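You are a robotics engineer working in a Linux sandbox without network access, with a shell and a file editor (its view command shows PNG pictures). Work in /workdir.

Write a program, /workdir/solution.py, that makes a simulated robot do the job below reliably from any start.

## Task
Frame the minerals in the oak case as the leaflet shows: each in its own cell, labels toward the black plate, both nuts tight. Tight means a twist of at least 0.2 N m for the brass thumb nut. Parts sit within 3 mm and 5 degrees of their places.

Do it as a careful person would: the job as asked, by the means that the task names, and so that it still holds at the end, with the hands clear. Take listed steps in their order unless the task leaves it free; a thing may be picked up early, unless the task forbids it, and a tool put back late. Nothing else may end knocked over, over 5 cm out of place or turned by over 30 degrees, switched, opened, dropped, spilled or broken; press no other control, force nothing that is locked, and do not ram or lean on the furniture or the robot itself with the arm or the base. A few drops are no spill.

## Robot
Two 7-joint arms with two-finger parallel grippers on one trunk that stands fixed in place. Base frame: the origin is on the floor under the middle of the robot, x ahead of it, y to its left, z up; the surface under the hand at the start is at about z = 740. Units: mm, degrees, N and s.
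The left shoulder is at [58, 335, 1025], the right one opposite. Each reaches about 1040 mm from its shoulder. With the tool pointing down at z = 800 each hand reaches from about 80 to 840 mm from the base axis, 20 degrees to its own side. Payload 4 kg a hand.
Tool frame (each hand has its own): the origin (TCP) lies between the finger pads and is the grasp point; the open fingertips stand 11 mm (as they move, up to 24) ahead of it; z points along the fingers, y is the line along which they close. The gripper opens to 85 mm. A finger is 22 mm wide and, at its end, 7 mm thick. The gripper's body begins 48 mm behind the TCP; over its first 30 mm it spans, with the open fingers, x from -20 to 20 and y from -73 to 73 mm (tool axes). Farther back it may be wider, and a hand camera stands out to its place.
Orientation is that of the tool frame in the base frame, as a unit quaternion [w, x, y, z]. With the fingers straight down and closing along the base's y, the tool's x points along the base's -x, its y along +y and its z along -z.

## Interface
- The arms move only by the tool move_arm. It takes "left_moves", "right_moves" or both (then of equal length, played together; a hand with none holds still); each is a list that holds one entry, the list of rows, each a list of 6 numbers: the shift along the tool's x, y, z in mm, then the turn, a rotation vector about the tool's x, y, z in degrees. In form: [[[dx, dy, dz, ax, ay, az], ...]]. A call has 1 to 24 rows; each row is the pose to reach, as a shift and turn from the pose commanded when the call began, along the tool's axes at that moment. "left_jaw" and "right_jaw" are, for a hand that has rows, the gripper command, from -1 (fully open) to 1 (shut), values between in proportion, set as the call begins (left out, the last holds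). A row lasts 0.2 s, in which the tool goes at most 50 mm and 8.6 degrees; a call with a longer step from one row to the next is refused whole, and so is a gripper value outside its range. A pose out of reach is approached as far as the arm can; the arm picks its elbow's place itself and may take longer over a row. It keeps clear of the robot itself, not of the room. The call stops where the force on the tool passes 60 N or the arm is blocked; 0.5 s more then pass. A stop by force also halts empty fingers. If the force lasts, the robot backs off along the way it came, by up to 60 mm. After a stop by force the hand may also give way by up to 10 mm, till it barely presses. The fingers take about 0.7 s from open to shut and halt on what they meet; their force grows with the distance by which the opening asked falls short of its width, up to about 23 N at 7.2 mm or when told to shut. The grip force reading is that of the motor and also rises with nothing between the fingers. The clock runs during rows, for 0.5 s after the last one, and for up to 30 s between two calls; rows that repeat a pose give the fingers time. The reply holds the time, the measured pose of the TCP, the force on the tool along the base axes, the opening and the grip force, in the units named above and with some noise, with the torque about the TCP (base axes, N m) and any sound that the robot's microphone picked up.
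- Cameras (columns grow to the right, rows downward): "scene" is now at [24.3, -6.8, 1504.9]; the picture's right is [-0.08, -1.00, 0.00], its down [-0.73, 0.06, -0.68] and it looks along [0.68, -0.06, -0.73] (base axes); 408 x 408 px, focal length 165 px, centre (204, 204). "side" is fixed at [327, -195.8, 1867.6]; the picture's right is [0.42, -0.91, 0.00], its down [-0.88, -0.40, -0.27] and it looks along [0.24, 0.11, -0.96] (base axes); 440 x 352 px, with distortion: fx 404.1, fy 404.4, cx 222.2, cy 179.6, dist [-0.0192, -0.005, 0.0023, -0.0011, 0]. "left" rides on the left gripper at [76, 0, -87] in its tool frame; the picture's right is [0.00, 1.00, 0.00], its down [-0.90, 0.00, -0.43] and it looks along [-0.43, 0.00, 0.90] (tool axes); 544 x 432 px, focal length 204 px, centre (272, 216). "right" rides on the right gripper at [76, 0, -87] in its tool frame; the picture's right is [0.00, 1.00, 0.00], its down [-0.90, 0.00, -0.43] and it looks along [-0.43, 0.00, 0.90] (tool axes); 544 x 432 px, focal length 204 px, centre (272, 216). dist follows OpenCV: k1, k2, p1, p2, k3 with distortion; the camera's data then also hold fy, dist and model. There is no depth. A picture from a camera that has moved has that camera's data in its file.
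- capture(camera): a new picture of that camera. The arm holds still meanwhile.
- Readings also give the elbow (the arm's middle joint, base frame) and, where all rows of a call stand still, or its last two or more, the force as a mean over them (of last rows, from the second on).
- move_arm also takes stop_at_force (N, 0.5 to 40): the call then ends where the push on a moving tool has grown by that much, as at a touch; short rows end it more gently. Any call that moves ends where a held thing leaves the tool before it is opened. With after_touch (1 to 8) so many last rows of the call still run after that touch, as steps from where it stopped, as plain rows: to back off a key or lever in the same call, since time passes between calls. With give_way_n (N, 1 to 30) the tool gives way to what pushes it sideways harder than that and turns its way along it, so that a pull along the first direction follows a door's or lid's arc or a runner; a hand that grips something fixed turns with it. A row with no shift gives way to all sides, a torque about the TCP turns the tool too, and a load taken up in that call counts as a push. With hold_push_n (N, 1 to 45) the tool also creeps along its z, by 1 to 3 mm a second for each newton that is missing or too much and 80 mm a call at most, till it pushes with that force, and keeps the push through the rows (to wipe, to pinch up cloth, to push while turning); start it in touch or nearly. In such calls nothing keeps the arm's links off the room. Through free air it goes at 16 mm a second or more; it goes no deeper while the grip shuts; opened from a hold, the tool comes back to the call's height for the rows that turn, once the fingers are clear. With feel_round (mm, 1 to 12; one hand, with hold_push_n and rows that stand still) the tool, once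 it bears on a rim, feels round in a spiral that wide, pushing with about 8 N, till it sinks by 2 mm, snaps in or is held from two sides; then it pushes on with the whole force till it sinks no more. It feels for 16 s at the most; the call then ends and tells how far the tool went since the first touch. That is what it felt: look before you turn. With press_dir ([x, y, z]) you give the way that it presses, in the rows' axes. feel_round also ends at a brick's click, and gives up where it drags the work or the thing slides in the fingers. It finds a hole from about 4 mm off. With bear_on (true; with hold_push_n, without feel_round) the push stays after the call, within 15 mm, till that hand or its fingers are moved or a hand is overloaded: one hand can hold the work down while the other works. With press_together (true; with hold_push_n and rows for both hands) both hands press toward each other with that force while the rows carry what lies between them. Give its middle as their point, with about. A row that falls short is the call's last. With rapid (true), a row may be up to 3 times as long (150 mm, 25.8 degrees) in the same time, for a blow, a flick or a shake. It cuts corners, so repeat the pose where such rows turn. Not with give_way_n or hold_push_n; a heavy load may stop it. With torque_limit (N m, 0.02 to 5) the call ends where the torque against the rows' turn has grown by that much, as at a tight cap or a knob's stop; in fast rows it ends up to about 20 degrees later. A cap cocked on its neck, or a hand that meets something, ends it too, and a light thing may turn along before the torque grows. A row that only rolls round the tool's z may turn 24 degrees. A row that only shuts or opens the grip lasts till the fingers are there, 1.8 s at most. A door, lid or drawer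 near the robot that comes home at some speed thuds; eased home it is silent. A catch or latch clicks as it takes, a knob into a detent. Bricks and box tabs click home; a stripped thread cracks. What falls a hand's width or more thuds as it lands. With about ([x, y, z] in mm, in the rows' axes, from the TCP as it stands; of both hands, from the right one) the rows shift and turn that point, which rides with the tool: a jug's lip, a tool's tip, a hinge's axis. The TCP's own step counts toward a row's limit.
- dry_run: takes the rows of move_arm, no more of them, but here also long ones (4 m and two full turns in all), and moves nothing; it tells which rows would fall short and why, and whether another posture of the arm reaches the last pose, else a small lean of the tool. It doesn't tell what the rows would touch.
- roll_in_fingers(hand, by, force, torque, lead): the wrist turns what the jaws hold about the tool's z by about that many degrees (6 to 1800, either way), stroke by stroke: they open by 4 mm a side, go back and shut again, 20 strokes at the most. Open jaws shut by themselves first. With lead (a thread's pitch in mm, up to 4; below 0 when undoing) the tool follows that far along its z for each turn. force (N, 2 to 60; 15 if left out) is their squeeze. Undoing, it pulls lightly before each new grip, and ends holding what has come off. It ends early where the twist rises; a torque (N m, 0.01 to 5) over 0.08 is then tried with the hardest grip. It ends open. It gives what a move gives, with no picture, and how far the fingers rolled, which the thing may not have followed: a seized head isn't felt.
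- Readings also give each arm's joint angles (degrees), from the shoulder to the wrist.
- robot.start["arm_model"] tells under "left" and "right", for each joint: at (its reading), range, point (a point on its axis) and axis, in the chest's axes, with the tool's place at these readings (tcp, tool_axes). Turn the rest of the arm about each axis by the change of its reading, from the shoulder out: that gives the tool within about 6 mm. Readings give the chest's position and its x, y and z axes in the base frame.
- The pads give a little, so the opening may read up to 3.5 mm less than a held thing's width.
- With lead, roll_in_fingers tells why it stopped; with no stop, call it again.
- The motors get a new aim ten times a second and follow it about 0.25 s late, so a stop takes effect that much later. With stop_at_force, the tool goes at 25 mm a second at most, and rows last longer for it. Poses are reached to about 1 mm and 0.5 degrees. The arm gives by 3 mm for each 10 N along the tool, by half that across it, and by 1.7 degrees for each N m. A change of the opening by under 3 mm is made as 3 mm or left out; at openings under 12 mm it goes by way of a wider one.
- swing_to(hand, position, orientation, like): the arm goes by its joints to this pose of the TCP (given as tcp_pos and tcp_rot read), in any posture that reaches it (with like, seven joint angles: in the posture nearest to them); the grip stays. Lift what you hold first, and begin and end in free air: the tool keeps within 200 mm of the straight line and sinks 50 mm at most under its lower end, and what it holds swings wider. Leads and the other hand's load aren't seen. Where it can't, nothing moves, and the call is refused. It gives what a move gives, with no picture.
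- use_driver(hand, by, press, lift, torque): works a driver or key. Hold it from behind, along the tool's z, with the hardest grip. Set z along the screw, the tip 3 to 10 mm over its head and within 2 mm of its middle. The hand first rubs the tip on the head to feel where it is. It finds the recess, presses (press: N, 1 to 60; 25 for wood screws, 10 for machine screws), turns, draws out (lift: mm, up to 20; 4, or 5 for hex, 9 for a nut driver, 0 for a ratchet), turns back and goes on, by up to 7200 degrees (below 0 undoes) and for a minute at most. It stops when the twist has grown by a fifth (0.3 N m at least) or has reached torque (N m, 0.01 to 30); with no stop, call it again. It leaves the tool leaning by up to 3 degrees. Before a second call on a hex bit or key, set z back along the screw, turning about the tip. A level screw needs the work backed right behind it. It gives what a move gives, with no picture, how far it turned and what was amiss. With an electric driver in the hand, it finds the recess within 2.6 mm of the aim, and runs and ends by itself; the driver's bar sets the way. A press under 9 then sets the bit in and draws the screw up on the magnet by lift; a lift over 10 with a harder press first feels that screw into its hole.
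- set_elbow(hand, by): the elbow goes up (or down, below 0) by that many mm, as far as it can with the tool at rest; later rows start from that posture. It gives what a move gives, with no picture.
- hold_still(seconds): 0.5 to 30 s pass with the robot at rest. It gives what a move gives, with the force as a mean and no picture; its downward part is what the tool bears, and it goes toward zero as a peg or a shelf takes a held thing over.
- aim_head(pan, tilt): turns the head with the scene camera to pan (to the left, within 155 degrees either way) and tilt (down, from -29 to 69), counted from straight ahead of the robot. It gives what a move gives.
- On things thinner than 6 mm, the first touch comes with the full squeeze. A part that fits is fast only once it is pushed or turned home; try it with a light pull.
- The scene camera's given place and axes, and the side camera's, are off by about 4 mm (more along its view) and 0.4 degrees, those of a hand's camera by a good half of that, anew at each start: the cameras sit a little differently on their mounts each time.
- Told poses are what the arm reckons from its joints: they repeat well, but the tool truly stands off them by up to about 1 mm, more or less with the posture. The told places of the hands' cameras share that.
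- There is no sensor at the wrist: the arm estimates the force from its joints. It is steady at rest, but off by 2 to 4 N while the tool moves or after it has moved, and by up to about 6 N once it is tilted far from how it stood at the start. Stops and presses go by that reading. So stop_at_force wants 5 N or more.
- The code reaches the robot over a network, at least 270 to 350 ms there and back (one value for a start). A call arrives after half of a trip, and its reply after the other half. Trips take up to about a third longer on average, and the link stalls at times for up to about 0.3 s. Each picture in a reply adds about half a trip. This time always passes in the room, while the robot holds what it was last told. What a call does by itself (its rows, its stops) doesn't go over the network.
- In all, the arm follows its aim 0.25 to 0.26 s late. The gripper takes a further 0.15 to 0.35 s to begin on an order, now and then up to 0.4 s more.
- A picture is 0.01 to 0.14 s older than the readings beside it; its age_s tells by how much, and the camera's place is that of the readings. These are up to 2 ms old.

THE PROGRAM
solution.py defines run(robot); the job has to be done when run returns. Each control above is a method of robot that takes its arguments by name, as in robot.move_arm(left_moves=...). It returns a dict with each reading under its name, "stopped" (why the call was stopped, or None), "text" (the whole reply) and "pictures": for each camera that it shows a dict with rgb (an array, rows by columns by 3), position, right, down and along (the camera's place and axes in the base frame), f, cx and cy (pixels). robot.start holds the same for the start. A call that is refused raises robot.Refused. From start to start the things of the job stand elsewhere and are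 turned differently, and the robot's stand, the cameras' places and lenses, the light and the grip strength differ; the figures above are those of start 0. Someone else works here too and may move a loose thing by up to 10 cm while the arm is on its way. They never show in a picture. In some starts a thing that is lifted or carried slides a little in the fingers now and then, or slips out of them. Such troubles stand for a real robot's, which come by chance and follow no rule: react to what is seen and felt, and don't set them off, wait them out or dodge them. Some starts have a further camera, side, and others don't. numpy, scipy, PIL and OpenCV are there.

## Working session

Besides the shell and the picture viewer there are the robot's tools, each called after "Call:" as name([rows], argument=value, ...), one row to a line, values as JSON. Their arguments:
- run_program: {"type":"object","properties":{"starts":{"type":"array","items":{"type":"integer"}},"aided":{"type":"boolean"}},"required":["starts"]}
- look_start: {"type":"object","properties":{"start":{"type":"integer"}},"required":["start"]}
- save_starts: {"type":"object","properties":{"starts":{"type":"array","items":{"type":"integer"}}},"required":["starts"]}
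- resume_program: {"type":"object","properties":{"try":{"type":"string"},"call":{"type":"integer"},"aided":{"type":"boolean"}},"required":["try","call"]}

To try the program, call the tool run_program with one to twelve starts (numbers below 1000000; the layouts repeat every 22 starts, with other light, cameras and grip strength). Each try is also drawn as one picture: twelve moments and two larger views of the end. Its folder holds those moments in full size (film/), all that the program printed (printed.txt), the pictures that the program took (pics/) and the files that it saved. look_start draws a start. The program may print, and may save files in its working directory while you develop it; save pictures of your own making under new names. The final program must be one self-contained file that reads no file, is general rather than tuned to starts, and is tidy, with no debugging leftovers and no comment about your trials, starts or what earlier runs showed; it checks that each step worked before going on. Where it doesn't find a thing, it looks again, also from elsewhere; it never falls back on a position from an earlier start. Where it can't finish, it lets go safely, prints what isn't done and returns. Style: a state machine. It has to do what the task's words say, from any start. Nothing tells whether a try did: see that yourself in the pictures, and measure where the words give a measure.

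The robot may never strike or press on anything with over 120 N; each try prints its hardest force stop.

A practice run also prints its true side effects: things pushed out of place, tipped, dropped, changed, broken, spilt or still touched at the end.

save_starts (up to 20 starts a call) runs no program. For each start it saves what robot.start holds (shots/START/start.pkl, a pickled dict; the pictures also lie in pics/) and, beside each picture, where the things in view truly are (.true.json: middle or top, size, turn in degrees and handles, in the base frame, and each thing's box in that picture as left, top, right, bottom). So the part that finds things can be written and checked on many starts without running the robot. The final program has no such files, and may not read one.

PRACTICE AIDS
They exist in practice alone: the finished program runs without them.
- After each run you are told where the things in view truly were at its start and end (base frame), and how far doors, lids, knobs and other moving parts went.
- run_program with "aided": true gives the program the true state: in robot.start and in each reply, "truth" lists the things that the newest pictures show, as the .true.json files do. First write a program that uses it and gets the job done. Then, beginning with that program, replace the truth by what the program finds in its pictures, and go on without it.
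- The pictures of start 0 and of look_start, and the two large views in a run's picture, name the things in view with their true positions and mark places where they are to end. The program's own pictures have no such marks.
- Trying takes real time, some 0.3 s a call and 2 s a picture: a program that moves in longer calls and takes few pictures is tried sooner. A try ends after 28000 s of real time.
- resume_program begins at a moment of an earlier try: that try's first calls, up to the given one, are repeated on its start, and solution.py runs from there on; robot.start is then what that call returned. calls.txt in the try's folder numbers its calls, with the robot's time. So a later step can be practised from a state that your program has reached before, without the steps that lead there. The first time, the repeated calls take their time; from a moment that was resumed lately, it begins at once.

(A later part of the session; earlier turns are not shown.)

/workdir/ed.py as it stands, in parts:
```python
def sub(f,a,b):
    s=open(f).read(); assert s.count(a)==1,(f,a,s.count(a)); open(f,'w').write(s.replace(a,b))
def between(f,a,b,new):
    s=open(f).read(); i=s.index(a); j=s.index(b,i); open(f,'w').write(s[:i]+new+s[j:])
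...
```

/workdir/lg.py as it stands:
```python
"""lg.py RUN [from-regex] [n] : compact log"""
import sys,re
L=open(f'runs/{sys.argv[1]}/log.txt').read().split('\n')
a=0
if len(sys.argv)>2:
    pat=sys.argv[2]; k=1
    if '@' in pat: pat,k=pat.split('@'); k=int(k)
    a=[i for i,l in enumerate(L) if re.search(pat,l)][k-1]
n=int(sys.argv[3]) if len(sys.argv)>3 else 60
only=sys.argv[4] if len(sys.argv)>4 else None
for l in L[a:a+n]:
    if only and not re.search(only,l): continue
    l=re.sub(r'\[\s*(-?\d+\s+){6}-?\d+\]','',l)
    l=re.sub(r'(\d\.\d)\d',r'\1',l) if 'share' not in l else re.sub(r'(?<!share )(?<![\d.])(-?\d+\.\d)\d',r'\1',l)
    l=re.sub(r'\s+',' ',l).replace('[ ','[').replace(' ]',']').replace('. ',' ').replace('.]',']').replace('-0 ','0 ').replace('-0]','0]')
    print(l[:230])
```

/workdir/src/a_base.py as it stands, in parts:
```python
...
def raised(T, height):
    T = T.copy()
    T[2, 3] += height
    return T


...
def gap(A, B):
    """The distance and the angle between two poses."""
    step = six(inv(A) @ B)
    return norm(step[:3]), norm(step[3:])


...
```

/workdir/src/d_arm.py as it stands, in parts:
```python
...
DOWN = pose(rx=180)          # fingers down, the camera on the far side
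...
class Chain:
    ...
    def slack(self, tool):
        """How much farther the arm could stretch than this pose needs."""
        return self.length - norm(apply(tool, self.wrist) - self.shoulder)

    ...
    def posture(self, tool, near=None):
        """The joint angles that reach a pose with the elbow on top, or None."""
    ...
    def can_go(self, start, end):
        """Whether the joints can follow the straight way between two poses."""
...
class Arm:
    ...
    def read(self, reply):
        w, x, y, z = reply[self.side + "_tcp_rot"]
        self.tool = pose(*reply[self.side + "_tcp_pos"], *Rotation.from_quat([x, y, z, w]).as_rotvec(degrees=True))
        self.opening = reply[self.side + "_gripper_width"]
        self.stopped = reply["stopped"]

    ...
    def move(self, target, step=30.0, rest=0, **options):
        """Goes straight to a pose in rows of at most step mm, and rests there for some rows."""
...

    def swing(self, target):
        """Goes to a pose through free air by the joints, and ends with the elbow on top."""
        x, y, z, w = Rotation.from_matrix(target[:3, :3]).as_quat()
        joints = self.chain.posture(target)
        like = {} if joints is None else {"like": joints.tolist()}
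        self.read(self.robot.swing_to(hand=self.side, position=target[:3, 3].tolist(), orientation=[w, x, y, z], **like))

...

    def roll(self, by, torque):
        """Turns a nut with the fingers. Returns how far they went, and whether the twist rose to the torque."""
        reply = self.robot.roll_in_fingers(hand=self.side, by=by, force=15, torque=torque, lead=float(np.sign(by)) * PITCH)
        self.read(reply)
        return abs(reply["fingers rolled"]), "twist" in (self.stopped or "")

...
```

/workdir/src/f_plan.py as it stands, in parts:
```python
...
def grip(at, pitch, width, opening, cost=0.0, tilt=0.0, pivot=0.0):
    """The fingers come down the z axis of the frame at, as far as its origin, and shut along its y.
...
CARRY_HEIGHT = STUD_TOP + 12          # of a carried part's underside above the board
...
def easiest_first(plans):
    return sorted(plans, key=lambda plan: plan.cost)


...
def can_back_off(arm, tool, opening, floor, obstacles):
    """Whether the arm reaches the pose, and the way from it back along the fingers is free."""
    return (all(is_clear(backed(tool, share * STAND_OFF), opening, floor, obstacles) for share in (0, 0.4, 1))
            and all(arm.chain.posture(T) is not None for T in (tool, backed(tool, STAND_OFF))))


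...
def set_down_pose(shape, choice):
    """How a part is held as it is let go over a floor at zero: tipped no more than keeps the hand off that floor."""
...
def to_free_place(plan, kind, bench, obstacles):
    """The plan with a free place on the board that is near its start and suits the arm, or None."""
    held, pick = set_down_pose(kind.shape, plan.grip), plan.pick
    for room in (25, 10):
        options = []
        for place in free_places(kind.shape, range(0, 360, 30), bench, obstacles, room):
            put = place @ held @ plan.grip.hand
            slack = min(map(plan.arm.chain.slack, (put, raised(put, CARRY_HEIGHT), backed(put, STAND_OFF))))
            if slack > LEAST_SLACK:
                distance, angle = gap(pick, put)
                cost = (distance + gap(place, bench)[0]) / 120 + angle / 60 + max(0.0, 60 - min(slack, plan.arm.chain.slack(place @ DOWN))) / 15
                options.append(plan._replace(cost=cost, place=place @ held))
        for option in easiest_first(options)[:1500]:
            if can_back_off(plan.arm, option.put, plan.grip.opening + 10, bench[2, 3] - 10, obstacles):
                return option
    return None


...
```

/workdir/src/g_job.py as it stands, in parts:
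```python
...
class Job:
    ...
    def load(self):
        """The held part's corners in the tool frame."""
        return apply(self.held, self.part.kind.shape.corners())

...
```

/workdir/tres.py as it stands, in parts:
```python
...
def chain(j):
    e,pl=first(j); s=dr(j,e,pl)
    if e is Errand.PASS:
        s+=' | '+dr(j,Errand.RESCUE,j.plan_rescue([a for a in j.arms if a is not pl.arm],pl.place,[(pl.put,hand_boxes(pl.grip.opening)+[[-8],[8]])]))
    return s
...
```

```bash
cd /workdir && grep -n "REFUSED\|Stopped\|slipped" runs/037_start3/log.txt | cut -c1-200; python lg.py 037_start3 "malachite slipped" 70; cat build.py; cat devlog.py
```

```text
503:  REFUSED swing_to it found no way there; nothing moved {'hand': 'left', 'position': [631.7900820637814, 269.9193438427817, 948.5433276872697], 'orientation': [np.float64(-0.01481303583811648), np
507:  REFUSED swing_to it found no way there; nothing moved {'hand': 'left', 'position': [631.7900820637814, 269.9193438427817, 917.7645319101822], 'orientation': [np.float64(-0.01481303583811648), np
"""build.py [final] [stop=N] [from=RUNDIR:CALL]"""
import sys,glob,re,pickle,base64
opt=dict(a.split('=') if '=' in a else (a,1) for a in sys.argv[1:])
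s=''.join(open(f).read() for f in sorted(glob.glob('src/*.py')))
if 'final' not in opt:
    states='survey calibrate find_parts choose approach grasp carry recover align insert start_nut tighten set_aside release verify withdraw set_in draw_out lift seek approach_fallen push hand_over unscrew tick_off'.split()
    states+=[x for x in re.findall(r'return self\.(\w+)$',s,re.M) if x not in states and f'def {x}(self):' in s and x!='report']
    st=None
    if 'from' in opt:
        d,n=opt['from'].split(':'); s0,K=pickle.load(open(d+'/kept.pkl','rb')); st=base64.b64encode(pickle.dumps({**K[int(n)],'start':s0}))
    s+=f'\nSTATES={sorted(set(states))}\nSTOP={opt.get("stop",0)}\nSTATE={st!r}\nDROP={opt.get("drop","{}")}\nLAY={opt.get("lay","{}")}\nLIMIT={opt.get("limit",3300)}\nSKIP={opt.get("skip","()")}\n'+open('devlog.py').read()
import symtable,builtins
def undefined(s):
    top=symtable.symtable(s,'s','exec'); known={x.get_name() for x in top.get_symbols() if x.is_assigned() or x.is_imported() or x.is_namespace()}|set(dir(builtins))|{'JOB'}; out=set(); used=set()
    def walk(t):
        for x in t.get_symbols():
            if x.is_referenced() and x.is_global():
                used.add(x.get_name())
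                if x.get_name() not in known: out.add((t.get_name(),x.get_name()))
        for c in t.get_children(): walk(c)
    walk(top)
    attrs=set(re.findall(r'self\.(\w+)',s)); defined=set(re.findall(r'def (\w+)',s))|{a for l in s.split('\n') if re.search(r'[^=<>!]= ',l) for a in re.findall(r'self\.(\w+)',l.rsplit(' = ',1)[0])}|{'grip','place'}
    print('undefined',out,attrs-defined,'unused',known-used-set(dir(builtins))-{'run','JOB'},{d for d in re.findall(r'    def (\w+)',s) if len(re.findall(r'\b'+d+r'\b',s))<2}-{'__getattr__'})
undefined(s)
compile(s,'s','exec'); open('solution.py','w').write(s); print(len(s.split('\n')),'lines')


# ---- development logging ----
import pickle, time, traceback, sys, base64
np.set_printoptions(suppress=True, precision=2, linewidth=220)
PICS=[]; _F=open('log.txt','w'); _T0=time.time()
def log(*a): print(*a,file=_F,flush=True)
class Spy:
    def __init__(s, robot, n=0): s.r=robot; s.start=robot.start; s.Refused=robot.Refused; s.n=n; s.last=robot.start
    def __getattr__(s, name):
        f=getattr(s.r,name)
        def g(**kw):
            try: rep=f(**kw)
            except s.Refused as e: log('  REFUSED',name,e,{k:v for k,v in kw.items() if 'moves' not in k}); raise
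            s.n+=1; s.last=rep
            if name!='capture':
                side=kw.get('hand') or ('left' if 'left_moves' in kw else 'right'); fr=sys._getframe(1); who=[]
                while fr and len(who)<3:
                    if fr.f_code.co_name not in('play','move','shift','run','state','traced'): who.append(fr.f_code.co_name)
                    if fr.f_code.co_name=='traced': break
                    fr=fr.f_back
                w,x,y,z=rep[side+'_tcp_rot']; rot=(Rotation.from_quat([x,y,z,w])*Rotation.from_matrix(DOWN[:3,:3])).as_rotvec(degrees=True)
                extra=[l[:110] for l in rep['text'].split('\n') if l.startswith(('sound','fingers rolled')) or l.split(':')[0] not in rep]
                log(f'  #{s.n}','<'.join(who),side[0],rep['time'],np.array(rep[side+'_tcp_pos']),rot.round(1),'F',np.array(rep[side+'_ft_force']),'w',rep[side+'_gripper_width'],rep[side+'_finger_force'],np.array(rep[side+'_joint angles']).round().astype(int),(rep['stopped'] or '').replace('the force on the tool changed by as much as was asked','TOUCH').split('; the commanded')[0][:110],extra or '')
            return rep
        return g
_look=Arm.look
def look(a):
    v=_look(a); v.id=len(PICS)
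    PICS.append(dict(tag=JOB.tag,side=a.side,rgb=v.rgb.astype(np.uint8),tool=v.tool,mount=a.mount,w=a.opening,n=a.robot.n,fits=[],truth=a.robot.last.get('truth'),f=v.f))
    return v
Arm.look=look
NAMES={id(globals()[n]):n for n in('CASE','TILE','LABEL','FRONT','NUT','LONG_DIVIDER','SHORT_DIVIDER','LYING_LONG','LYING_SHORT','TUMBLED_TILE','TUMBLED_NUT')}
_fit=fit
def fit(views,shape,T,spread,reaches=(5,3,1.5),blockers=(),centre=(0,0,0)):
    Q,sh=_fit(views,shape,T,spread,reaches,blockers,centre); who=sys._getframe(1).f_code.co_name
    if who not in('search','<listcomp>','best_fit','search_case','locate','<genexpr>'): note(who,views,shape,T,Q,sh,blockers)
    return Q,sh
_best=best_fit
def best_fit(views,shape,T,spread,nudges,blockers=()):
    Q,sh=_best(views,shape,T,spread,nudges,blockers); note('best',views,shape,T,Q,sh,blockers); return Q,sh
def true(g,Q):
    T=[t for t in g['truth'] or [] if JOB.part.name.split()[-1][:4] in t['name'] and JOB.part.name[:4] in t['name']]
    if not T: return ''
    t=min(T,key=lambda t:norm(t['centre']-Q[:3,3])); return f" TRUE tilt {t.get('tilt')} foot {t['foot_top_z'][0]-755:.0f} yaw {wrap(t['yaw']+90-yaw_of(Q),90):.0f}"
def note(who,views,shape,T,Q,sh,blockers):
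    v=views[-1]; PICS[v.id]['fits'].append((NAMES[id(shape)],T,Q,sh,list(blockers),who)); more=''
    if JOB.held is not None and shape is JOB.part.kind.shape: more=f'inhand {six(JOB.plan.grip.hand@inv(v.tool)@Q)} seat {six(inv(JOB.case@JOB.seat)@Q)}'+true(PICS[v.id],Q)
    else: more=f'at {six(Q)[[0,1,2,5]]}'
    log(f'    pic{v.id} {who} {NAMES[id(shape)]} share {sh:.2f} n {Match(v,shape,Q,1.5,blockers).expected} d {six(inv(T)@Q)} {more}')
_loc=locate
def locate(views,shapes,spot,obs):
    r=_loc(views,shapes,spot,obs); T=[t for v in views for t in PICS[v.id]['truth'] or [] if JOB.part.name.split()[-1][:4] in t['name'] and JOB.part.name[:4] in t['name']]
    PICS[views[0].id]['locate']=(spot,obs,[(m,sh,Q,NAMES[id(s)]) for m,sh,Q,s in r[:6]],JOB.other_parts())
    for m,sh,Q,s in r[:2]:
        more=''
        if T:
            c=apply(Q,(0,0,T[0]['size'][2]/2)); t=min(T,key=lambda t:norm(t['centre']-c)); more=f"TRUE err {c-t['centre']} tilt {t.get('tilt')}"
        log(f'    pic{views[0].id} locate {NAMES[id(s)]} merit {m:.0f} share {sh:.2f} at {(inv(JOB.case)@Q)[:3,3].round()} lean {lean_of(Q):.0f} {more}')
    for m,sh,Q,s in r[:1]:
        for v in views: PICS[v.id]['fits'].append((NAMES[id(s)],Q,Q,sh,list(obs),'locate'))
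    return r
_cal=calibrate
def calibrate(views,told,shape,T):
    r=_cal(views,told,shape,T); log('    cal',six(r[0]),six(inv(told)@r[1]),round(r[2],2)); return r
def trace(name):
    f=getattr(Job,name)
    def traced(self):
        self.tag=f'{name} {self.part.name if self.part else ""}'; log(f'{self.tag} [{time.time()-_T0:.0f}s]')
        if name=='choose': keep(self)
        if name=='choose' and time.time()-_T0>LIMIT: raise Stuck('dev time limit')
        r=f(self)
        if name in('choose','hand_over','draw_out') and r.__name__ in('approach','approach_fallen','carry'):
            H=self.plan.grip.hand; log(f'  PLAN {self.part.name} {self.arm.side} aside {self.errand.name} w {self.plan.grip.width}/{self.plan.grip.opening} cost {self.plan.cost:.1f} tip {apply(H,(0,0,fingertip(self.plan.grip.width)))} pitch {np.degrees(np.arcsin(H[2,0])):.0f} tilt {gap(pose(),self.plan.grip.tilt)[1]:.0f} lean {lean_of(self.plan.pick@DOWN):.0f}>{lean_of(self.plan.put@DOWN):.0f} to {six(inv(self.case)@self.plan.place).round()} yaw pick {yaw_of(self.plan.pick):.0f} put {yaw_of(self.plan.place@H):.0f} slack {self.arm.chain.slack(self.plan.pick):.0f} {self.arm.chain.slack(self.plan.place@H):.0f}')
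        if name=='find_parts': log('  case',six(self.case)[[0,1,2,5]],*[f'\n    {p.name} {None if not p.seen else six(p.pose)[[0,1,5]]}' for p in self.parts if not p.done])
        return r
    traced.__name__=name; setattr(Job,name,traced)
for _n in STATES: trace(_n)
def keep(j):
    st=dict(n=j.robot.n,board=j.board,case=j.case,feet=j.fixtures,area=j.bench,lost=j.lost_at,mounts=[(a.told_mount,a.mount,a.chain.__dict__,a.board) for a in j.arms],parts=[(p.pose,p.done,p.seen) for p in j.parts])
    KEPT[j.robot.n]=st
KEPT={}
_play=Arm.play; RNG=np.random.default_rng()
def play(a,rows,opening=None,**o):
    j=JOB; i=j.parts.index(j.part) if j.part else -1
    if i in LAY and j.held is not None and j.tag.startswith('carry'):
        x,y,z,yaw,roll=LAY.pop(i); a.move(a.chain.within_reach(raised(a.tool,70)),step=15); T=j.case@pose(x,y,z,rz=yaw)@pose(ry=roll)
        T=max([T@pose(rz=t)@inv(j.held) for t in j.part.kind.turns],key=lambda T:min(30,a.chain.slack(T))-gap(T,a.tool)[1]/30)
        a.go(a.chain.within_reach(raised(T,max(0,110-z)))); a.move(T,step=12,stop_at_force=8); log('  DROP lay')
        a.jaws(a.opening+30); _play(a,np.zeros((3,6))); a.move(backed(a.tool,45),step=12); a.jaws(0); return
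    if i in DROP and j.held is not None and j.tag.startswith('carry'):
        far=norm((a.tool[:3,:3]@np.asarray(rows[-1][:3]))[:2])>70; f=DROP[i]
        if (f<0)!=far:
            del DROP[i]; k=max(1,min(len(rows)-1,int(abs(f)*(len(rows)-2*far)))); _play(a,rows[:k]); log('  DROP',f)
            _play(a,[six(inv(pose(*rows[k-1]))@pose(*r)) for r in rows[k:k+3]],a.opening+14); _play(a,np.zeros((2,6))); _play(a,np.zeros((5,6)),0); return
    _play(a,rows,opening,**o)
Arm.play=play
def run(robot):
    global JOB
    st=pickle.loads(base64.b64decode(STATE)) if STATE else None
    robot=Spy(robot,st['n'] if st else 0)
    if st:
        now=robot.hold_still(seconds=.5) if 0 else robot.r.hold_still(seconds=.5); robot.n+=1
        robot.start={**st['start'],**{k:v for k,v in now.items() if k not in('pictures','chest axes','chest position')}}
    JOB=Job(robot); JOB.tag=''
    global DROP,LAY,SKIP,STOP
    h=int(round(robot.start['pictures']['scene']['position'][2]*10))
    DROP,LAY,SKIP,STOP=[v[h%len(v)] if isinstance(v,list) else v for v in(DROP,LAY,SKIP,STOP)]
    DROP={i:(RNG.uniform(*f) if isinstance(f,tuple) else f) for i,f in DROP.items()}
    if SKIP:
        fp=JOB.find_parts
        def find():
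            r=fp()
            for i in SKIP:
                p=JOB.parts[i]
                if not p.done: p.done=True; p.goal=inv(JOB.case)@(p.pose if p.pose is not None else pose())
            return r
        JOB.find_parts=find
    if st:
        for a,(t,m,c,b) in zip(JOB.arms,st['mounts']): a.told_mount,a.mount,a.board=t,m,b; a.chain.__dict__.update(c)
        JOB.board,JOB.case,JOB.fixtures,JOB.bench=st['board'],st['case'],st['feet'],st['area']
        JOB.lost_at=st['lost']
        for p,(P,d,sn) in zip(JOB.parts,st['parts']): p.pose,p.done,p.seen=P,d,sn
        first=JOB.survey
        def once(): del JOB.survey; return JOB.choose
        JOB.survey=once
    if STOP:
        choose=JOB.choose
        JOB.choose=lambda: JOB.withdraw if sum(p.done for p in JOB.parts)>=STOP else choose()
    try: JOB.run()
    except Exception: log(traceback.format_exc()); print(traceback.format_exc()[-1500:])
    finally:
        for p in PICS: p['rgb']=cv2.imencode('.jpg',p['rgb'],[cv2.IMWRITE_JPEG_QUALITY,97,cv2.IMWRITE_JPEG_SAMPLING_FACTOR,cv2.IMWRITE_JPEG_SAMPLING_FACTOR_444])[1]
        pickle.dump(PICS,open('log.pkl','wb'))
        s0={k:v for k,v in robot.start.items() if k in('arm_model','chest axes','chest position')}
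        s0['pictures']={k:{q:w for q,w in v.items() if q!='rgb'} for k,v in robot.start['pictures'].items()}
        pickle.dump((s0,KEPT),open('kept.pkl','wb'))
        print(f'calls {robot.n}, pictures {len(PICS)}, {time.time()-_T0:.0f} s real, tries',[p.tries for p in JOB.parts],'surveys',JOB.surveys)Traceback (most recent call last):
  File "/workdir/lg.py", line 8, in <module>
    a=[i for i,l in enumerate(L) if re.search(pat,l)][k-1]
      ~~~~~~~~~~~~~~~~~~~~~~~~~~~~~~~~~~~~~~~~~~~~~~~^^^^^
IndexError: list index out of range
```

```bash
cd /workdir && sed -n 455,512p runs/037_start3/log.txt | cut -c1-330; cat tjob.py | head -60
```

```text
  #352 rise<release l 1077.0 [507.2 196.8 909. ] [ 61.6 -25.8 -40.6] F [-0.3 -0.3  0.2] w 29.7 0.0 [ 86  54  50 115  46  39 -44]  
survey malachite [1584s]
  #353 swing<use<survey l 1082.2 [ 350.1  380.5 1030.4] [-0.1 -0.1  0.1] F [ 1.1 -2.1  0.3] w 29.7 0.0 [ -6   0   4 110   0  70  10]  
  #354 swing<survey r 1086.8 [ 410.1 -139.6 1040.1] [ -0.2 -29.8  -0. ] F [ 1.  -0.5  1.4] w 85.0 0.1 [ 29  -1 -15 117  29  46 -61]  
  #356 swing<survey r 1093.4 [ 410.3 -430.1 1039.8] [  0.3 -29.8   0.1] F [0.3 0.5 1. ] w 85.0 0.1 [-26  -9   2 124 -21  40  41]  
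  #358 swing<survey r 1097.4 [ 539.7 -290.1  999.7] [  0.2 -24.8  -0.2] F [ 0.5 -1.   0.7] w 85.0 0.0 [  4  11  -2 109   5  35 -10]  
  #360 swing<survey r 1103.4 [ 319.6  -29.9 1019.5] [ -0.1 -35.   -0.2] F [ 1.5 -2.1  0.2] w 85.0 0.0 [ 71   7  -4 116  43  56 -99]  
  #362 swing<use<survey r 1110.3 [ 350.6 -380.1 1029.8] [-0.2  0.1 -0.1] F [-0.6  1.4 -1.6] w 85.0 0.1 [ 12  -1  21 110   0  70   9]  
  #363 jaws<survey l 1113.2 [ 350.2  380.4 1030.2] [-0.1 -0.   0.1] F [-0.5 -2.2  1.2] w 84.7 0.0 [ -6   0   4 110   0  70  10]  
  #364 swing<survey l 1118.2 [ 409.8   80.1 1040.3] [  0.1 -29.8  -0. ] F [ 1.2 -1.9  0.1] w 84.7 0.0 [ 50   5  -2 111  31  50 -69]  
  #366 swing<survey l 1124.0 [ 409.8  370.  1040.1] [ -0.2 -29.8  -0.1] F [ 0.2 -3.7  1. ] w 84.7 0.0 [-11 -12   1 126 -10  37  19]  
  #368 swing<survey l 1127.6 [540.1 230.2 999.4] [  0.2 -25.1   0.1] F [-0.6 -1.6  0.8] w 84.7 0.1 [ 16  12   0 107  12  37 -24]  
  #370 swing<survey l 1132.9 [ 320.   -30.4 1019.5] [ -0.2 -34.9  -0.1] F [-0.6 -1.   0.8] w 84.7 0.0 [ 75  14  -2 107  42  58 -99]  
find_parts malachite [1652s]
  case [560.12 -51.75 748.82   4.37] 
    malachite None 
    rose quartz [465.12 343.13   9.31] 
    jasper [567.55 163.12   1.43] 
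    lapis [654.62 187.74  10.43] 
    calcite [471.54 255.59  -0.66] 
    obsidian [559.02 264.28   5.38] 
    glazed front [ 646.67 -390.84   94.44] 
    thumb nut [ 542.24 -268.64    0.  ] 
    thumb nut [ 617.04 -262.79    0.  ]
choose malachite [1661s]
seek malachite [1661s]
  #372 jaws<look_round<seek l 1147.4 [ 320.2  -30.3 1019.6] [ -0.2 -34.9  -0. ] F [-0.9 -1.1  0.9] w 84.7 0.0 [ 75  14  -2 107  42  58 -99]  
  #373 go<look_round<seek l 1153.7 [570.6 376.1 910.8] [-19.9 -19.1 -91.2] F [ 0.8 -3.8  1.3] w 84.7 0.2 [-28  42 -16  79 -14  69 114]  
  #375 go<look_round<seek l 1157.0 [423.9 357.  908.7] [ -7.3 -24.5 -32.4] F [ 0.8 -0.8  1. ] w 84.7 0.0 [-33  12 -13 131 -40  28  87]  
  #377 go<look_round<seek l 1159.7 [527.  270.7 908.3] [ -1.5 -25.   -7.9] F [-0.3 -1.3  2.4] w 84.7 0.0 [ 31  20  31 121 -36  20  35]  
  #379 go<look_round<seek l 1162.5 [403.6 216.1 908.4] [  3.8 -25.   16.8] F [-0.2 -2.   1.7] w 84.7 0.0 [ 96  24  80 134 -22  22 -19]  
  #381 go<look_round<seek l 1165.8 [541.6 157.6 908.8] [ 16.9 -21.3  76. ] F [-1.1 -3.   0.7] w 84.7 0.0 [ 69  61  79  82 -35  76 -73]  
    pic122 locate TUMBLED_TILE merit 522 share 0.79 at [ 48. 310.  19.] lean 49 TRUE err [ 0.86 -0.96 -0.94] tilt 47
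    pic122 locate TUMBLED_TILE merit 403 share 0.75 at [ 48. 310.  18.] lean 49 TRUE err [ 1.01 -1.05 -1.3 ] tilt 47
choose malachite [1718s]
  PLAN malachite left aside RESCUE w 23/39 cost 3.9 tip [ 7.75  0.   18.28] pitch 45 tilt 0 lean 4>45 to [105. 315.  -0.   0.   0.   0.] yaw pick -13 put 4 slack 160 371
approach_fallen malachite [1719s]
  #383 swing<stand_off<approach_fallen l 1190.3 [606.7 255.6 923.8] [  0.9   3.4 -13.3] F [ 0.6 -1.9  0.3] w 84.7 0.1 [ 8 41  0 70  1 73  5]  
  #384 jaws<stand_off<approach_fallen l 1192.8 [606.8 255.6 924. ] [  0.9   3.4 -13.2] F [ 0.5 -2.   0.2] w 39.2 0.0 [ 8 41  0 70  1 73  5]  
  #385 stand_off<approach_fallen l 1195.0 [607.  254.4 852.5] [  0.9   3.4 -13.7] F [ 1.2 -3.5  2.7] w 39.2 0.1 [ 8 45  0 75  1 63  5]  
grasp malachite [1748s]
  #386 take_hold<grasp l 1198.2 [604.3 255.3 797.7] [  0.9   3.4 -13.7] F [ 1.4 -4.3  4.1] w 39.2 0.1 [ 8 49  0 78  1 56  5]  
  #387 jaws<take_hold<grasp l 1200.4 [604.3 255.3 798. ] [  0.9   3.4 -13.7] F [ 1.5 -4.   4.7] w 24.5 43.7 [ 8 49  0 78  1 56  5]  
lift malachite [1756s]
  #388 lift l 1202.4 [604.7 256.  823.5] [  0.9   3.4 -13.7] F [0.8 0.2 0.5] w 24.5 43.8 [ 8 47  0 77  1 59  5]  
carry malachite [1760s]
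  #389 carry l 1204.0 [603.9 255.9 883.1] [  0.9   3.4 -13.7] F [-0.4  0.4  0.2] w 24.5 43.6 [ 8 43  0 74  1 67  5]  
  #390 carry l 1205.5 [604.8 256.1 963.5] [  0.9   3.4 -13.7] F [ 0.4 -2.5  1. ] w 24.5 44.0 [ 8 39 -1 66  1 79  5]  
  REFUSED swing_to it found no way there; nothing moved {'hand': 'left', 'position': [631.7900820637814, 269.9193438427817, 948.5433276872697], 'orientation': [np.float64(-0.01481303583811648), np.float64(0.9231871326896978), np.float64(0.03576183202029961), np.float64(0.38239663096840293)], 'like': [12.169351707723964, 23.05614
withdraw malachite [1766s]
carry malachite [1767s]
  #391 carry l 1207.4 [ 603.8  256.4 1013.4] [  0.9   3.6 -13.7] F [ 1.4 -2.2 -0.5] w 24.5 44.0 [ 8 37  0 59  1 87  5]  
  REFUSED swing_to it found no way there; nothing moved {'hand': 'left', 'position': [631.7900820637814, 269.9193438427817, 917.7645319101822], 'orientation': [np.float64(-0.01481303583811648), np.float64(0.9231871326896978), np.float64(0.03576183202029961), np.float64(0.38239663096840293)], 'like': [12.169187733759069, 26.93042
"""offline Job from truth"""
exec(open('dev.py').read())
for _f in ('f_plan.py','g_job.py'): exec(compile(open('src/'+_f).read(),_f,'exec'))
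from truth import truth
import sys,time,types
def mkjob(s,done=0):
    T=truth(s); j=Job(types.SimpleNamespace(start=ld(f'shots/{s}/start.pkl')))
    get=lambda n:[pose(t['centre'][0],t['centre'][1],749,rz=t['yaw']+90) for t in T if t['name'].startswith(n)]
    j.case=j.bench=get('oak spec')[0]
    P=get('long')+sorted(get('short'),key=lambda P:P[1,3])+[get(n.split()[0])[0] for n in STONES]+get('glazed')+sorted(get('brass'),key=lambda P:P[0,3])
    for i,(p,Q) in enumerate(zip(j.parts,P)): p.pose,p.seen,p.done=Q,True,i<done
    j.fixtures=[(j.bench,LEAFLET)]+[(j.bench,[b]) for b in BESIDE_BOARD]+[(p.pose,[b]) for p in j.parts[:4] for b in FEET[p.kind.shape]]
    for a in j.arms: a.board=749
    return j
def d(j,pl):
    C=j.case; H=pl.grip.hand; tipp=apply(H,(0,0,fingertip(pl.grip.width)))
    pitch=np.degrees(np.arcsin(H[2,0])); turn=yaw_of(pl.place@H)-yaw_of(C)
    sl=min(pl.arm.chain.slack(pl.pick),pl.arm.chain.slack(raised(pl.put,60)))
    return f"{pl.arm.side[0].upper()}{turn:.0f}/{pitch:.0f}"+(f"y{tipp[1]:.0f}" if abs(tipp[1])>1 else '')+(f't{abs(np.degrees(pl.grip.tilt[0,2])):.0f}' if abs(pl.grip.tilt[0,2])>.01 else '')+(f"s{sl:.0f}" if sl<30 else '')
def first(j): return next((o for o in j.errands() if o[1]),(None,None))
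if __name__=='__main__':
  for s in (eval(sys.argv[1]) if sys.argv[1:] else range(22)):
    j=mkjob(s); out=[]; t0=time.time()
    for p in j.parts:
        j.part=p
        for k in range(3):
            e,pl=first(j)
            if pl is None: out.append('NONE'); break
            if e is Errand.FIT: out.append(d(j,pl)); break
            out.append(f'[{e.name} {d(j,pl)} {apply(inv(j.case),pl.place[:3,3])[:2].round().astype(int)}]'); p.pose=pl.place
        p.done=True
    print(s,' '.join(out).replace('-0','0'),round(time.time()-t0,1),flush=True)
```

```bash
cd /workdir && grep REFUSED runs/037_start3/log.txt | sed 's/.*like/like/'; grep -c REFUSED runs/*/log.txt | grep -v ":0"; cat ed.py; cat st.py; cat dev.py | head -40; python - <<'E'
import pickle
s=pickle.load(open('shots/3/start.pkl','rb'))
print(s['arm_model']['left']['range'])
E
```

```text
like': [12.169351707723964, 23.056144284209722, 0.0, 117.98010948426779, 112.17644951251181, 12.578771290715556, -124.55224910287541]}
like': [12.169187733759069, 26.930427465893068, 0.0, 119.96223314024652, 131.99554459466788, 15.725073261266953, -144.96693073331642]}
runs/030_start0/log.txt:1
runs/037_start3/log.txt:2
def sub(f,a,b):
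    s=open(f).read(); assert s.count(a)==1,(f,a,s.count(a)); open(f,'w').write(s.replace(a,b))
def between(f,a,b,new):
    s=open(f).read(); i=s.index(a); j=s.index(b,i); open(f,'w').write(s[:i]+new+s[j:])
A,B,C,D,E,F,G=['src/'+n+'.py' for n in 'a_base b_edges c_parts d_arm e_find f_plan g_job'.split()]

T_='src/e_tumbled.py'
import re,sys,glob
for r in sys.argv[1:]:
  for f in sorted(glob.glob(f'runs/{r}*/log.txt')):
    print('==',f.split('/')[1]); 
    for blk in open(f).read().split('  PLAN ')[1:]:
        h=blk.split('\n')[0]; name=h.split(' aside')[0]; pitch=re.search(r'pitch (\S+)',h)[1]
        w=re.findall(r'jaws<grasp.* w (\S+) (\S+)',blk); ih=re.findall(r'inhand \[([^\]]*)\]',blk); rel=re.findall(r'sits_right.*share (\S+) n \d+ d \[([^\]]*)\]',blk)
        f1=lambda s:' '.join(f'{float(x):.1f}' for x in s.split())
        st=[l.split()[0] for l in blk.split('\n') if re.match(r'[a-z_]+ .*\[\d+s\]$',l)]
        odd=[s for s in st if s not in 'approach grasp lift carry align insert set_in release verify choose start_nut tighten withdraw'.split()]
        print(name[:5],name.split()[-1][0],'p'+pitch,'w',w and w[0][0],'ih',ih and f1(ih[0]),'|T',blk.count('TOUCH'),'S',blk.count('settle<'),'| v',rel and rel[-1][0],rel and f1(' '.join(rel[-1][1].split()[:3])),*odd)
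import pickle,glob,json,os
from PIL import Image
for _f in ('a_base.py','b_edges.py','c_parts.py','d_arm.py','e_find.py','e_tumbled.py'):
    if os.path.exists('src/'+_f): exec(compile(open('src/'+_f).read(),_f,'exec'))
campose=camera_pose
a=np.radians(25.48)
NOM=np.eye(4); NOM[:3,:3]=np.c_[[0,1,0],[-np.cos(a),0,-np.sin(a)],[-np.sin(a),0,np.cos(a)]]
NOMS={'left':pose(75.2,.7,-88.1)@NOM,'right':pose(75.0,.4,-87.0)@NOM}
def mkview(p,side,w=85.1,fix=np.zeros(6)):
    v=View(p,campose(p)@inv(NOMS[side]),NOMS[side]@pose(*fix),w); v.side=side; return v
def logview(g,mount=None):
    v=View(dict(rgb=g['rgb'],f=204.3,cx=272,cy=216),g['tool'],g['mount'] if mount is None else mount,g['w']); v.side=g['side']; return v
def loadpic(f):
    p=json.load(open(f[:-4]+'.json')); p['rgb']=np.array(Image.open(f).convert('RGB')); return p
def draw(view,items,s=3,crop=None):
    im=cv2.resize(view.rgb,None,fx=s,fy=s,interpolation=cv2.INTER_CUBIC).clip(0,255).astype(np.uint8)
    for m,T in items:
        if not len(m.points): continue
        r=m.misses(T); uv=view.project(apply(T,m.points))
        for q,e in zip(uv,r):
            cv2.circle(im,tuple(np.round(((q+.5)*s-.5)*8).astype(int)),8,(0,255,0) if abs(e)<.7 else (255,0,0),-1,cv2.LINE_AA,3)
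    if crop: im=im[crop[1]*s:crop[3]*s,crop[0]*s:crop[2]*s]
    return im
def sheet(ims,cols,out='v/a.png'):
    h=max(i.shape[0] for i in ims); w=max(i.shape[1] for i in ims)
    W=np.zeros((h*((len(ims)+cols-1)//cols),w*cols,3),np.uint8)
    for k,i in enumerate(ims): W[h*(k//cols):h*(k//cols)+i.shape[0],w*(k%cols):w*(k%cols)+i.shape[1]]=i
    cv2.imwrite(out,W[...,::-1])
def ld(f): return pickle.load(open(f,'rb'))
np.set_printoptions(suppress=True,precision=2,linewidth=200)
def pics(d):
    L=ld(d+'/log.pkl')
    for g in L: g['rgb']=cv2.imdecode(g['rgb'],1)
    return L
def show(d,ids,cols=2,s=2,crop=None,fits=True):
    L=pics(d); ims=[]
    for i in ids:
        g=L[i]; v=logview(g); it=[(Match(v,globals()[n],Q,1.5,b),Q) for n,T,Q,sh,b,who in g['fits']] if fits else []
        im=np.ascontiguousarray(draw(v,it,s,crop)); cv2.putText(im,f"{i} {g['tag']}",(5,20),0,.7,(255,255,0),2); ims.append(im)
    sheet(ims,cols)
[[-175.0, 175.0], [-126.0, 126.0], [-175.0, 175.0], [2.0, 145.0], [-175.0, 175.0], [-117.0, 117.0], [-175.0, 175.0]]
```

```bash
cd /workdir && cat > t.py <<'E'
from ed import *
between(D,'    def swing(self, target):','    def roll(self','''    def is_at(self, target):
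        return max(gap(self.tool, target)) < 8

    def swing(self, target):
        """Goes to a pose through free air by the joints, with the elbow on top if it can; or else straight."""
        x, y, z, w = Rotation.from_matrix(target[:3, :3]).as_quat()
        order = {"hand": self.side, "position": target[:3, 3].tolist(), "orientation": [w, x, y, z]}
        joints = self.chain.posture(target)
        for like in [{}] if joints is None else [{"like": joints.tolist()}, {}]:
            with contextlib.suppress(self.robot.Refused):
                self.read(self.robot.swing_to(**order, **like))
                return
        self.move(target, rest=2)

    def go(self, target):
        """Goes to a pose through free air, straight if the joints can follow."""
        if self.chain.can_go(self.tool, target):
            self.move(target, rest=2)
        if not self.is_at(target):
            self.swing(target)

''')
sub(F,'''        for option in easiest_first(options)[:1500]:
            if can_back_off(plan.arm, option.put, plan.grip.opening + 10, bench[2, 3] - 10, obstacles):
                return option
''','''        reached = (option for option in easiest_first(options)[:1500]
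                   if can_back_off(plan.arm, option.put, plan.grip.opening + 10, bench[2, 3] - 10, obstacles))
        best = list(itertools.islice(reached, 100))
        if best:
            straight = (option for option in best if chain.can_go(raised(pick, CARRY_HEIGHT), raised(option.put, CARRY_HEIGHT)))
            return next(straight, best[0])
''')
sub(F,"held, pick = set_down_pose(kind.shape, plan.grip), plan.pick","held, pick, chain = set_down_pose(kind.shape, plan.grip), plan.pick, plan.arm.chain")
sub(F,"slack = min(map(plan.arm.chain.slack, (put,","slack = min(map(chain.slack, (put,")
sub(F,"min(slack, plan.arm.chain.slack(place @ DOWN))","min(slack, chain.slack(place @ DOWN))")
E
python t.py; cat tres.py; python lg.py 037_start3 "choose malachite" 75 | cut -c1-200 | grep -v "swing<\|^ [a-z ]* \[[0-9]* [-0-9]"
```

```text
from tjob import *
import tloc
def dr(j,e,pl):
    if pl is None: return 'NONE'
    g=pl.grip; tp=apply(g.hand,(0,0,fingertip(g.width))).round().astype(int)
    return f"{e.name[:4]} {pl.arm.side[0]} w{g.width:.0f}/{g.opening:.0f} at{tp} t{gap(np.eye(4),g.tilt)[1]:.0f} lean {lean_of(pl.pick@DOWN):.0f}>{lean_of(pl.put@DOWN):.0f} tip {lean_of(pl.place):.0f} to {apply(inv(j.case),pl.place[:3,3]).round().astype(int)}".replace('[ ','[').replace('  ',' ')
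def chain(j):
    e,pl=first(j); s=dr(j,e,pl)
    if e is Errand.PASS:
        s+=' | '+dr(j,Errand.RESCUE,j.plan_rescue([a for a in j.arms if a is not pl.arm],pl.place,[(pl.put,hand_boxes(pl.grip.opening)+[[-8],[8]])]))
    return s
if __name__=='__main__':
  for i in eval(sys.argv[1]):
    dd=tloc.D[i]
    if not os.path.exists(f'okp/ok{i}.pkl'): continue
    T=ld(f'okp/ok{i}.pkl'); j=mkjob(int(dd['run'].split('start')[1])%22); obs,j.board=tloc.known(dd); j.case=j.bench=at_height(obs[0][0],j.board)
    obs+=[(j.bench,[b]) for b in BESIDE_BOARD]
    j.obstacles=lambda:obs; j.part=next(p for p in j.parts if p.name==dd['name']); 
    if 'div' in dd['name'] and lean_of(T)<25: T=stood_up(T)
    j.part.pose=T; t0=time.time()
    print(i,dd['name'][:5],f'{lean_of(T):.0f}',apply(inv(j.case)@T,(0,0,8)).round().astype(int),chain(j),f'{time.time()-t0:.0f}s',flush=True)
choose malachite [1352s]
seek malachite [1352s]
 #314 jaws<look_round<seek l 944.5 [420.4 -50.3 960] [0.2 -34.7 0] F [1.2 -0.9 0.9] w 85.0 0.1 
 #315 go<look_round<seek l 949.0 [655.4 162.5 909.4] [-24 -17 -109.5] F [1 -2.6 1.6] w 85.0 0.0 
 #317 go<look_round<seek l 951.3 [592.8 170.7 907.7] [-18.5 -20.3 -84.5] F [2 -1.8 0.5] w 85.0 0.1 stopped in row 5 (left hand): the arm was blocked 
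 #319 go<look_round<seek l 954.6 [580.5 78.5 908.5] [-5.7 -24.9 -26.3] F [0.5 -1.6 1.7] w 85.0 0.1 
 #321 go<look_round<seek l 957.3 [445.3 64 909.1] [-0.1 -24.8 -1.2] F [1.7 -0.7 1.8] w 85.0 0.0 
 #323 go<look_round<seek l 960.6 [557.3 -34.7 909.1] [13.2 -23.1 57.7] F [-1.8 0.1 0.4] w 85.0 0.0 
 pic108 refit_case CASE share 0.95 n 346 d [-0.3 -0.3 -0.3 0 0 0] at [560.1 -52.9 748.5 4.1]
 pic108 sits_right LABEL share 0.31 n 46 d [3.8 0.3 -1.2 0.0 -0.1 -2.7] at [597.1 -80.9 753.3 1.4]
 pic104 locate TUMBLED_TILE merit 500 share 0.78 at [108 187 34] lean 125 TRUE err [1.5 -0.6 -1.6] tilt 125
 pic104 locate TUMBLED_TILE merit 498 share 0.78 at [108 187 34] lean 125 TRUE err [1.5 -0.6 -1.6] tilt 125
 #325 jaws<look_round<seek l 986.0 [557.3 -34.6 909.3] [13.1 -23.2 57.5] F [-1.9 0 0.3] w 85.0 0.1 
 #326 go<look_round<seek l 991.5 [679.1 248.6 907.7] [-22.5 -18 -101.2] F [0.6 -4 1.8] w 85.0 0.0 
 #328 go<look_round<seek l 993.3 [656.3 242.5 903.6] [-21.1 -18.9 -91.9] F [3.4 0.2 1.8] w 85.0 0.1 stopped in row 3 (left hand): the arm was blocked 
 #330 go<look_round<seek l 995.0 [653 230 901.7] [-20.1 -19.2 -87.7] F [0.6 -1.1 1.4] w 85.0 0.0 stopped in row 3 (left hand): the arm was blocked 
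 #332 go<look_round<seek l 996.7 [644.6 218.6 898.6] [-19.8 -18.9 -85] F [-0.7 0.1 1.1] w 85.0 0.0 stopped in row 2 (left hand): the arm was blocked 
 #334 go<look_round<seek l 1002.5 [611 40.5 909.6] [14.7 -22.1 65.7] F [0 -2.1 0.7] w 85.0 0.1 
 pic109 locate TUMBLED_TILE merit 567 share 0.80 at [108 187 34] lean 125 TRUE err [1.4 -0.9 -2] tilt 125
 pic109 locate TUMBLED_TILE merit 566 share 0.80 at [108 187 34] lean 125 TRUE err [1.4 -0.9 -2] tilt 125
choose malachite [1476s]
 PLAN malachite left aside RESCUE w 8.0/24 cost 5.4 tip [-21.2 0 4] pitch 0 tilt 15 lean 22>65 to [29 316 15 -5 26 59] yaw pick -20 put -46 slack 70 309
approach_fallen malachite [1496s]
 #337 jaws<stand_off<approach_fallen l 1042.9 [678.1 180 923.8] [-20.6 5.4 -19.7] F [-0.1 -1 0.6] w 23.4 0.0 
 #338 stand_off<approach_fallen l 1044.9 [678.5 179.9 869.5] [-21.2 5.2 -19.7] F [0.9 -1.1 2.7] w 23.4 0.0 
grasp malachite [1533s]
 #339 take_hold<grasp l 1048.1 [670 161.4 818.2] [-21.2 5.3 -19.7] F [0.6 -2.2 1.7] w 23.4 0.1 
 #340 jaws<take_hold<grasp l 1050.5 [669.9 160.4 819.9] [-21.7 5.2 -19.8] F [-0.3 -3.1 3.1] w 9.1 43.9 
lift malachite [1540s]
 #341 lift l 1052.6 [669.7 160.9 842.8] [-21.2 5.3 -19.7] F [1.7 -2.5 -1.3] w 8.4 43.1 
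carry malachite [1545s]
 #342 carry l 1054.4 [669.2 161.4 908.4] [-21.1 5.3 -19.7] F [1.1 -0.7 0.4] w 8.4 43.5 
 #343 carry l 1055.6 [669.1 161.3 926.6] [-21.2 5.3 -19.7] F [1.8 -1.4 2.3] w 8.4 43.8 
 #344 go<carry l 1059.2 [543.6 230.9 889.1] [61.4 -26.2 -40.4] F [0.6 -2.1 0.3] w 8.4 43.8 
 #345 carry l 1060.6 [542.5 232.1 869.4] [61.4 -25.3 -40.4] F [-1.6 -2.8 1.3] w 8.4 43.5 
set_aside malachite [1561s]
 #346 set_aside l 1065.1 [543.9 232.8 808.2] [61.9 -26.2 -40.3] F [-2.4 -1.8 1.3] w 8.0 43.7 stopped in row 18 (left hand): TOUCH 
 #347 set_aside l 1066.5 [543.6 232.1 808.3] [61.5 -25.8 -40.5] F [-1.2 -2.7 1.6] w 8.0 43.6 stopped in row 3 (left hand): TOUCH 
release malachite [1571s]
 #348 jaws<release l 1068.7 [543.6 232.3 808.2] [61.5 -25.8 -40.5] F [-1.5 -2.4 1.4] w 15.7 0.0 
 #349 jaws<release l 1070.9 [543.6 232.3 808.2] [61.6 -25.8 -40.6] F [-1.4 -2.3 1.5] w 29.7 0.1 
 #350 release l 1073.8 [507.5 196.9 831] [61.6 -25.8 -40.6] F [-1.3 -0.1 0.4] w 29.7 0.1 
 #351 rise<release l 1075.4 [507.2 197.2 861.9] [61.5 -25.8 -40.5] F [-2.5 -3.9 -0.1] w 29.7 0.0 
 #352 rise<release l 1077.0 [507.2 196.8 909] [61.6 -25.8 -40.6] F [-0.3 -0.3 0.2] w 29.7 0.0 
survey malachite [1584s]
 #363 jaws<survey l 1113.2 [350.2 380.4 1030.2] [-0.1 0 0.1] F [-0.5 -2.2 1.2] w 84.7 0.0 
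find_parts malachite [1652s]
 case [560.1 -51.7 748.8 4.3] 
 malachite None 
 rose quartz [465.1 343.1 9.3] 
 jasper [567.5 163.1 1.4] 
 lapis [654.6 187.7 10.4] 
 calcite [471.5 255.5 -0.6] 
 obsidian [559.0 264.2 5.3] 
 glazed front [646.6 -390.8 94.4] 
 thumb nut [542.2 -268.6 0] 
 thumb nut [617.0 -262.7 0]
choose malachite [1661s]
seek malachite [1661s]
 #372 jaws<look_round<seek l 1147.4 [320.2 -30.3 1019.6] [-0.2 -34.9 0] F [-0.9 -1.1 0.9] w 84.7 0.0 
 #373 go<look_round<seek l 1153.7 [570.6 376.1 910.8] [-19.9 -19.1 -91.2] F [0.8 -3.8 1.3] w 84.7 0.2 
 #375 go<look_round<seek l 1157.0 [423.9 357 908.7] [-7.3 -24.5 -32.4] F [0.8 -0.8 1] w 84.7 0.0 
 #377 go<look_round<seek l 1159.7 [527 270.7 908.3] [-1.5 -25 -7.9] F [-0.3 -1.3 2.4] w 84.7 0.0 
 #379 go<look_round<seek l 1162.5 [403.6 216.1 908.4] [3.8 -25 16.8] F [-0.2 -2 1.7] w 84.7 0.0 
```

```bash
cd /workdir && grep -E "#(31[2-9]|32[0-9]|33[0-6]) " runs/037_start3/log.txt | cut -c1-200; grep -c "was blocked" runs/*/log.txt | grep -v ":0"; ls runs/037_start3; sed -n 326,332p runs/037_start3/calls.txt | cut -c1-400
```

```text
  #312 swing<survey l 933.3 [420.1 -50.5 960.1] [  0.2 -34.8  -0. ] F [ 1.3 -0.9  0.9] w 85.0 0.1 [ 65  25   2 103  45  45 -95]  
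  #314 jaws<look_round<seek l 944.5 [420.4 -50.3 960. ] [  0.2 -34.7  -0. ] F [ 1.2 -0.9  0.9] w 85.0 0.1 [ 65  25   2 103  45  45 -95]  
  #315 go<look_round<seek l 949.0 [655.4 162.5 909.4] [ -24.   -17.  -109.5] F [ 1.  -2.6  1.6] w 85.0 0.0 [-16  70 -75  50  40  87  80]  
  #317 go<look_round<seek l 951.3 [592.8 170.7 907.7] [-18.5 -20.3 -84.5] F [ 2.  -1.8  0.5] w 85.0 0.1 [-31  60 -73  83  39  61  48] stopped in row 5 (left hand): the arm was blocked 
  #319 go<look_round<seek l 954.6 [580.5  78.5 908.5] [ -5.7 -24.9 -26.3] F [ 0.5 -1.6  1.7] w 85.0 0.1 [  2  35 -36 100  42  31 -34]  
  #321 go<look_round<seek l 957.3 [445.3  64.  909.1] [ -0.1 -24.8  -1.2] F [ 1.7 -0.7  1.8] w 85.0 0.0 [ 31  22 -20 115  47  36 -84]  
  #323 go<look_round<seek l 960.6 [557.3 -34.7 909.1] [ 13.2 -23.1  57.7] F [-1.8  0.1  0.4] w 85.0 0.0 [  46   54   -6   52   29   84 -114]  
  #325 jaws<look_round<seek l 986.0 [557.3 -34.6 909.3] [ 13.1 -23.2  57.5] F [-1.9  0.   0.3] w 85.0 0.1 [  46   54   -6   52   29   84 -114]  
  #326 go<look_round<seek l 991.5 [679.1 248.6 907.7] [ -22.5  -18.  -101.2] F [ 0.6 -4.   1.8] w 85.0 0.0 [-24  70 -74  48  40  88  82]  
  #328 go<look_round<seek l 993.3 [656.3 242.5 903.6] [-21.1 -18.9 -91.9] F [3.4 0.2 1.8] w 85.0 0.1 [-29  67 -73  61  38  78  69] stopped in row 3 (left hand): the arm was blocked 
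  #330 go<look_round<seek l 995.0 [653.  230.  901.7] [-20.1 -19.2 -87.7] F [ 0.6 -1.1  1.4] w 85.0 0.0 [-29  66 -72  65  38  73  63] stopped in row 3 (left hand): the arm was blocked 
  #332 go<look_round<seek l 996.7 [644.6 218.6 898.6] [-19.8 -18.9 -85. ] F [-0.7  0.1  1.1] w 85.0 0.0 [-29  65 -71  69  37  70  58] stopped in row 2 (left hand): the arm was blocked 
  #334 go<look_round<seek l 1002.5 [611.   40.5 909.6] [ 14.7 -22.1  65.7] F [ 0.  -2.1  0.7] w 85.0 0.1 [  38   55   -2   50   26   84 -111]  
  #336 swing<stand_off<approach_fallen l 1040.4 [678.2 180.2 924.3] [-20.7   5.3 -19.7] F [ 0.  -1.   0.6] w 85.0 0.0 [  4  57  -1  40 -19  90  17]  
runs/034_start3/log.txt:1
runs/034_start7/log.txt:1
runs/037_start3/log.txt:4
calls.txt
film
film.png
kept.pkl
log.pkl
log.txt
pics
printed.txt
solution.py
326 991.5 s move_arm
327 991.8 s capture
328 993.3 s move_arm
329 993.6 s capture
330 995.0 s move_arm
331 995.4 s capture
332 996.7 s move_arm
```

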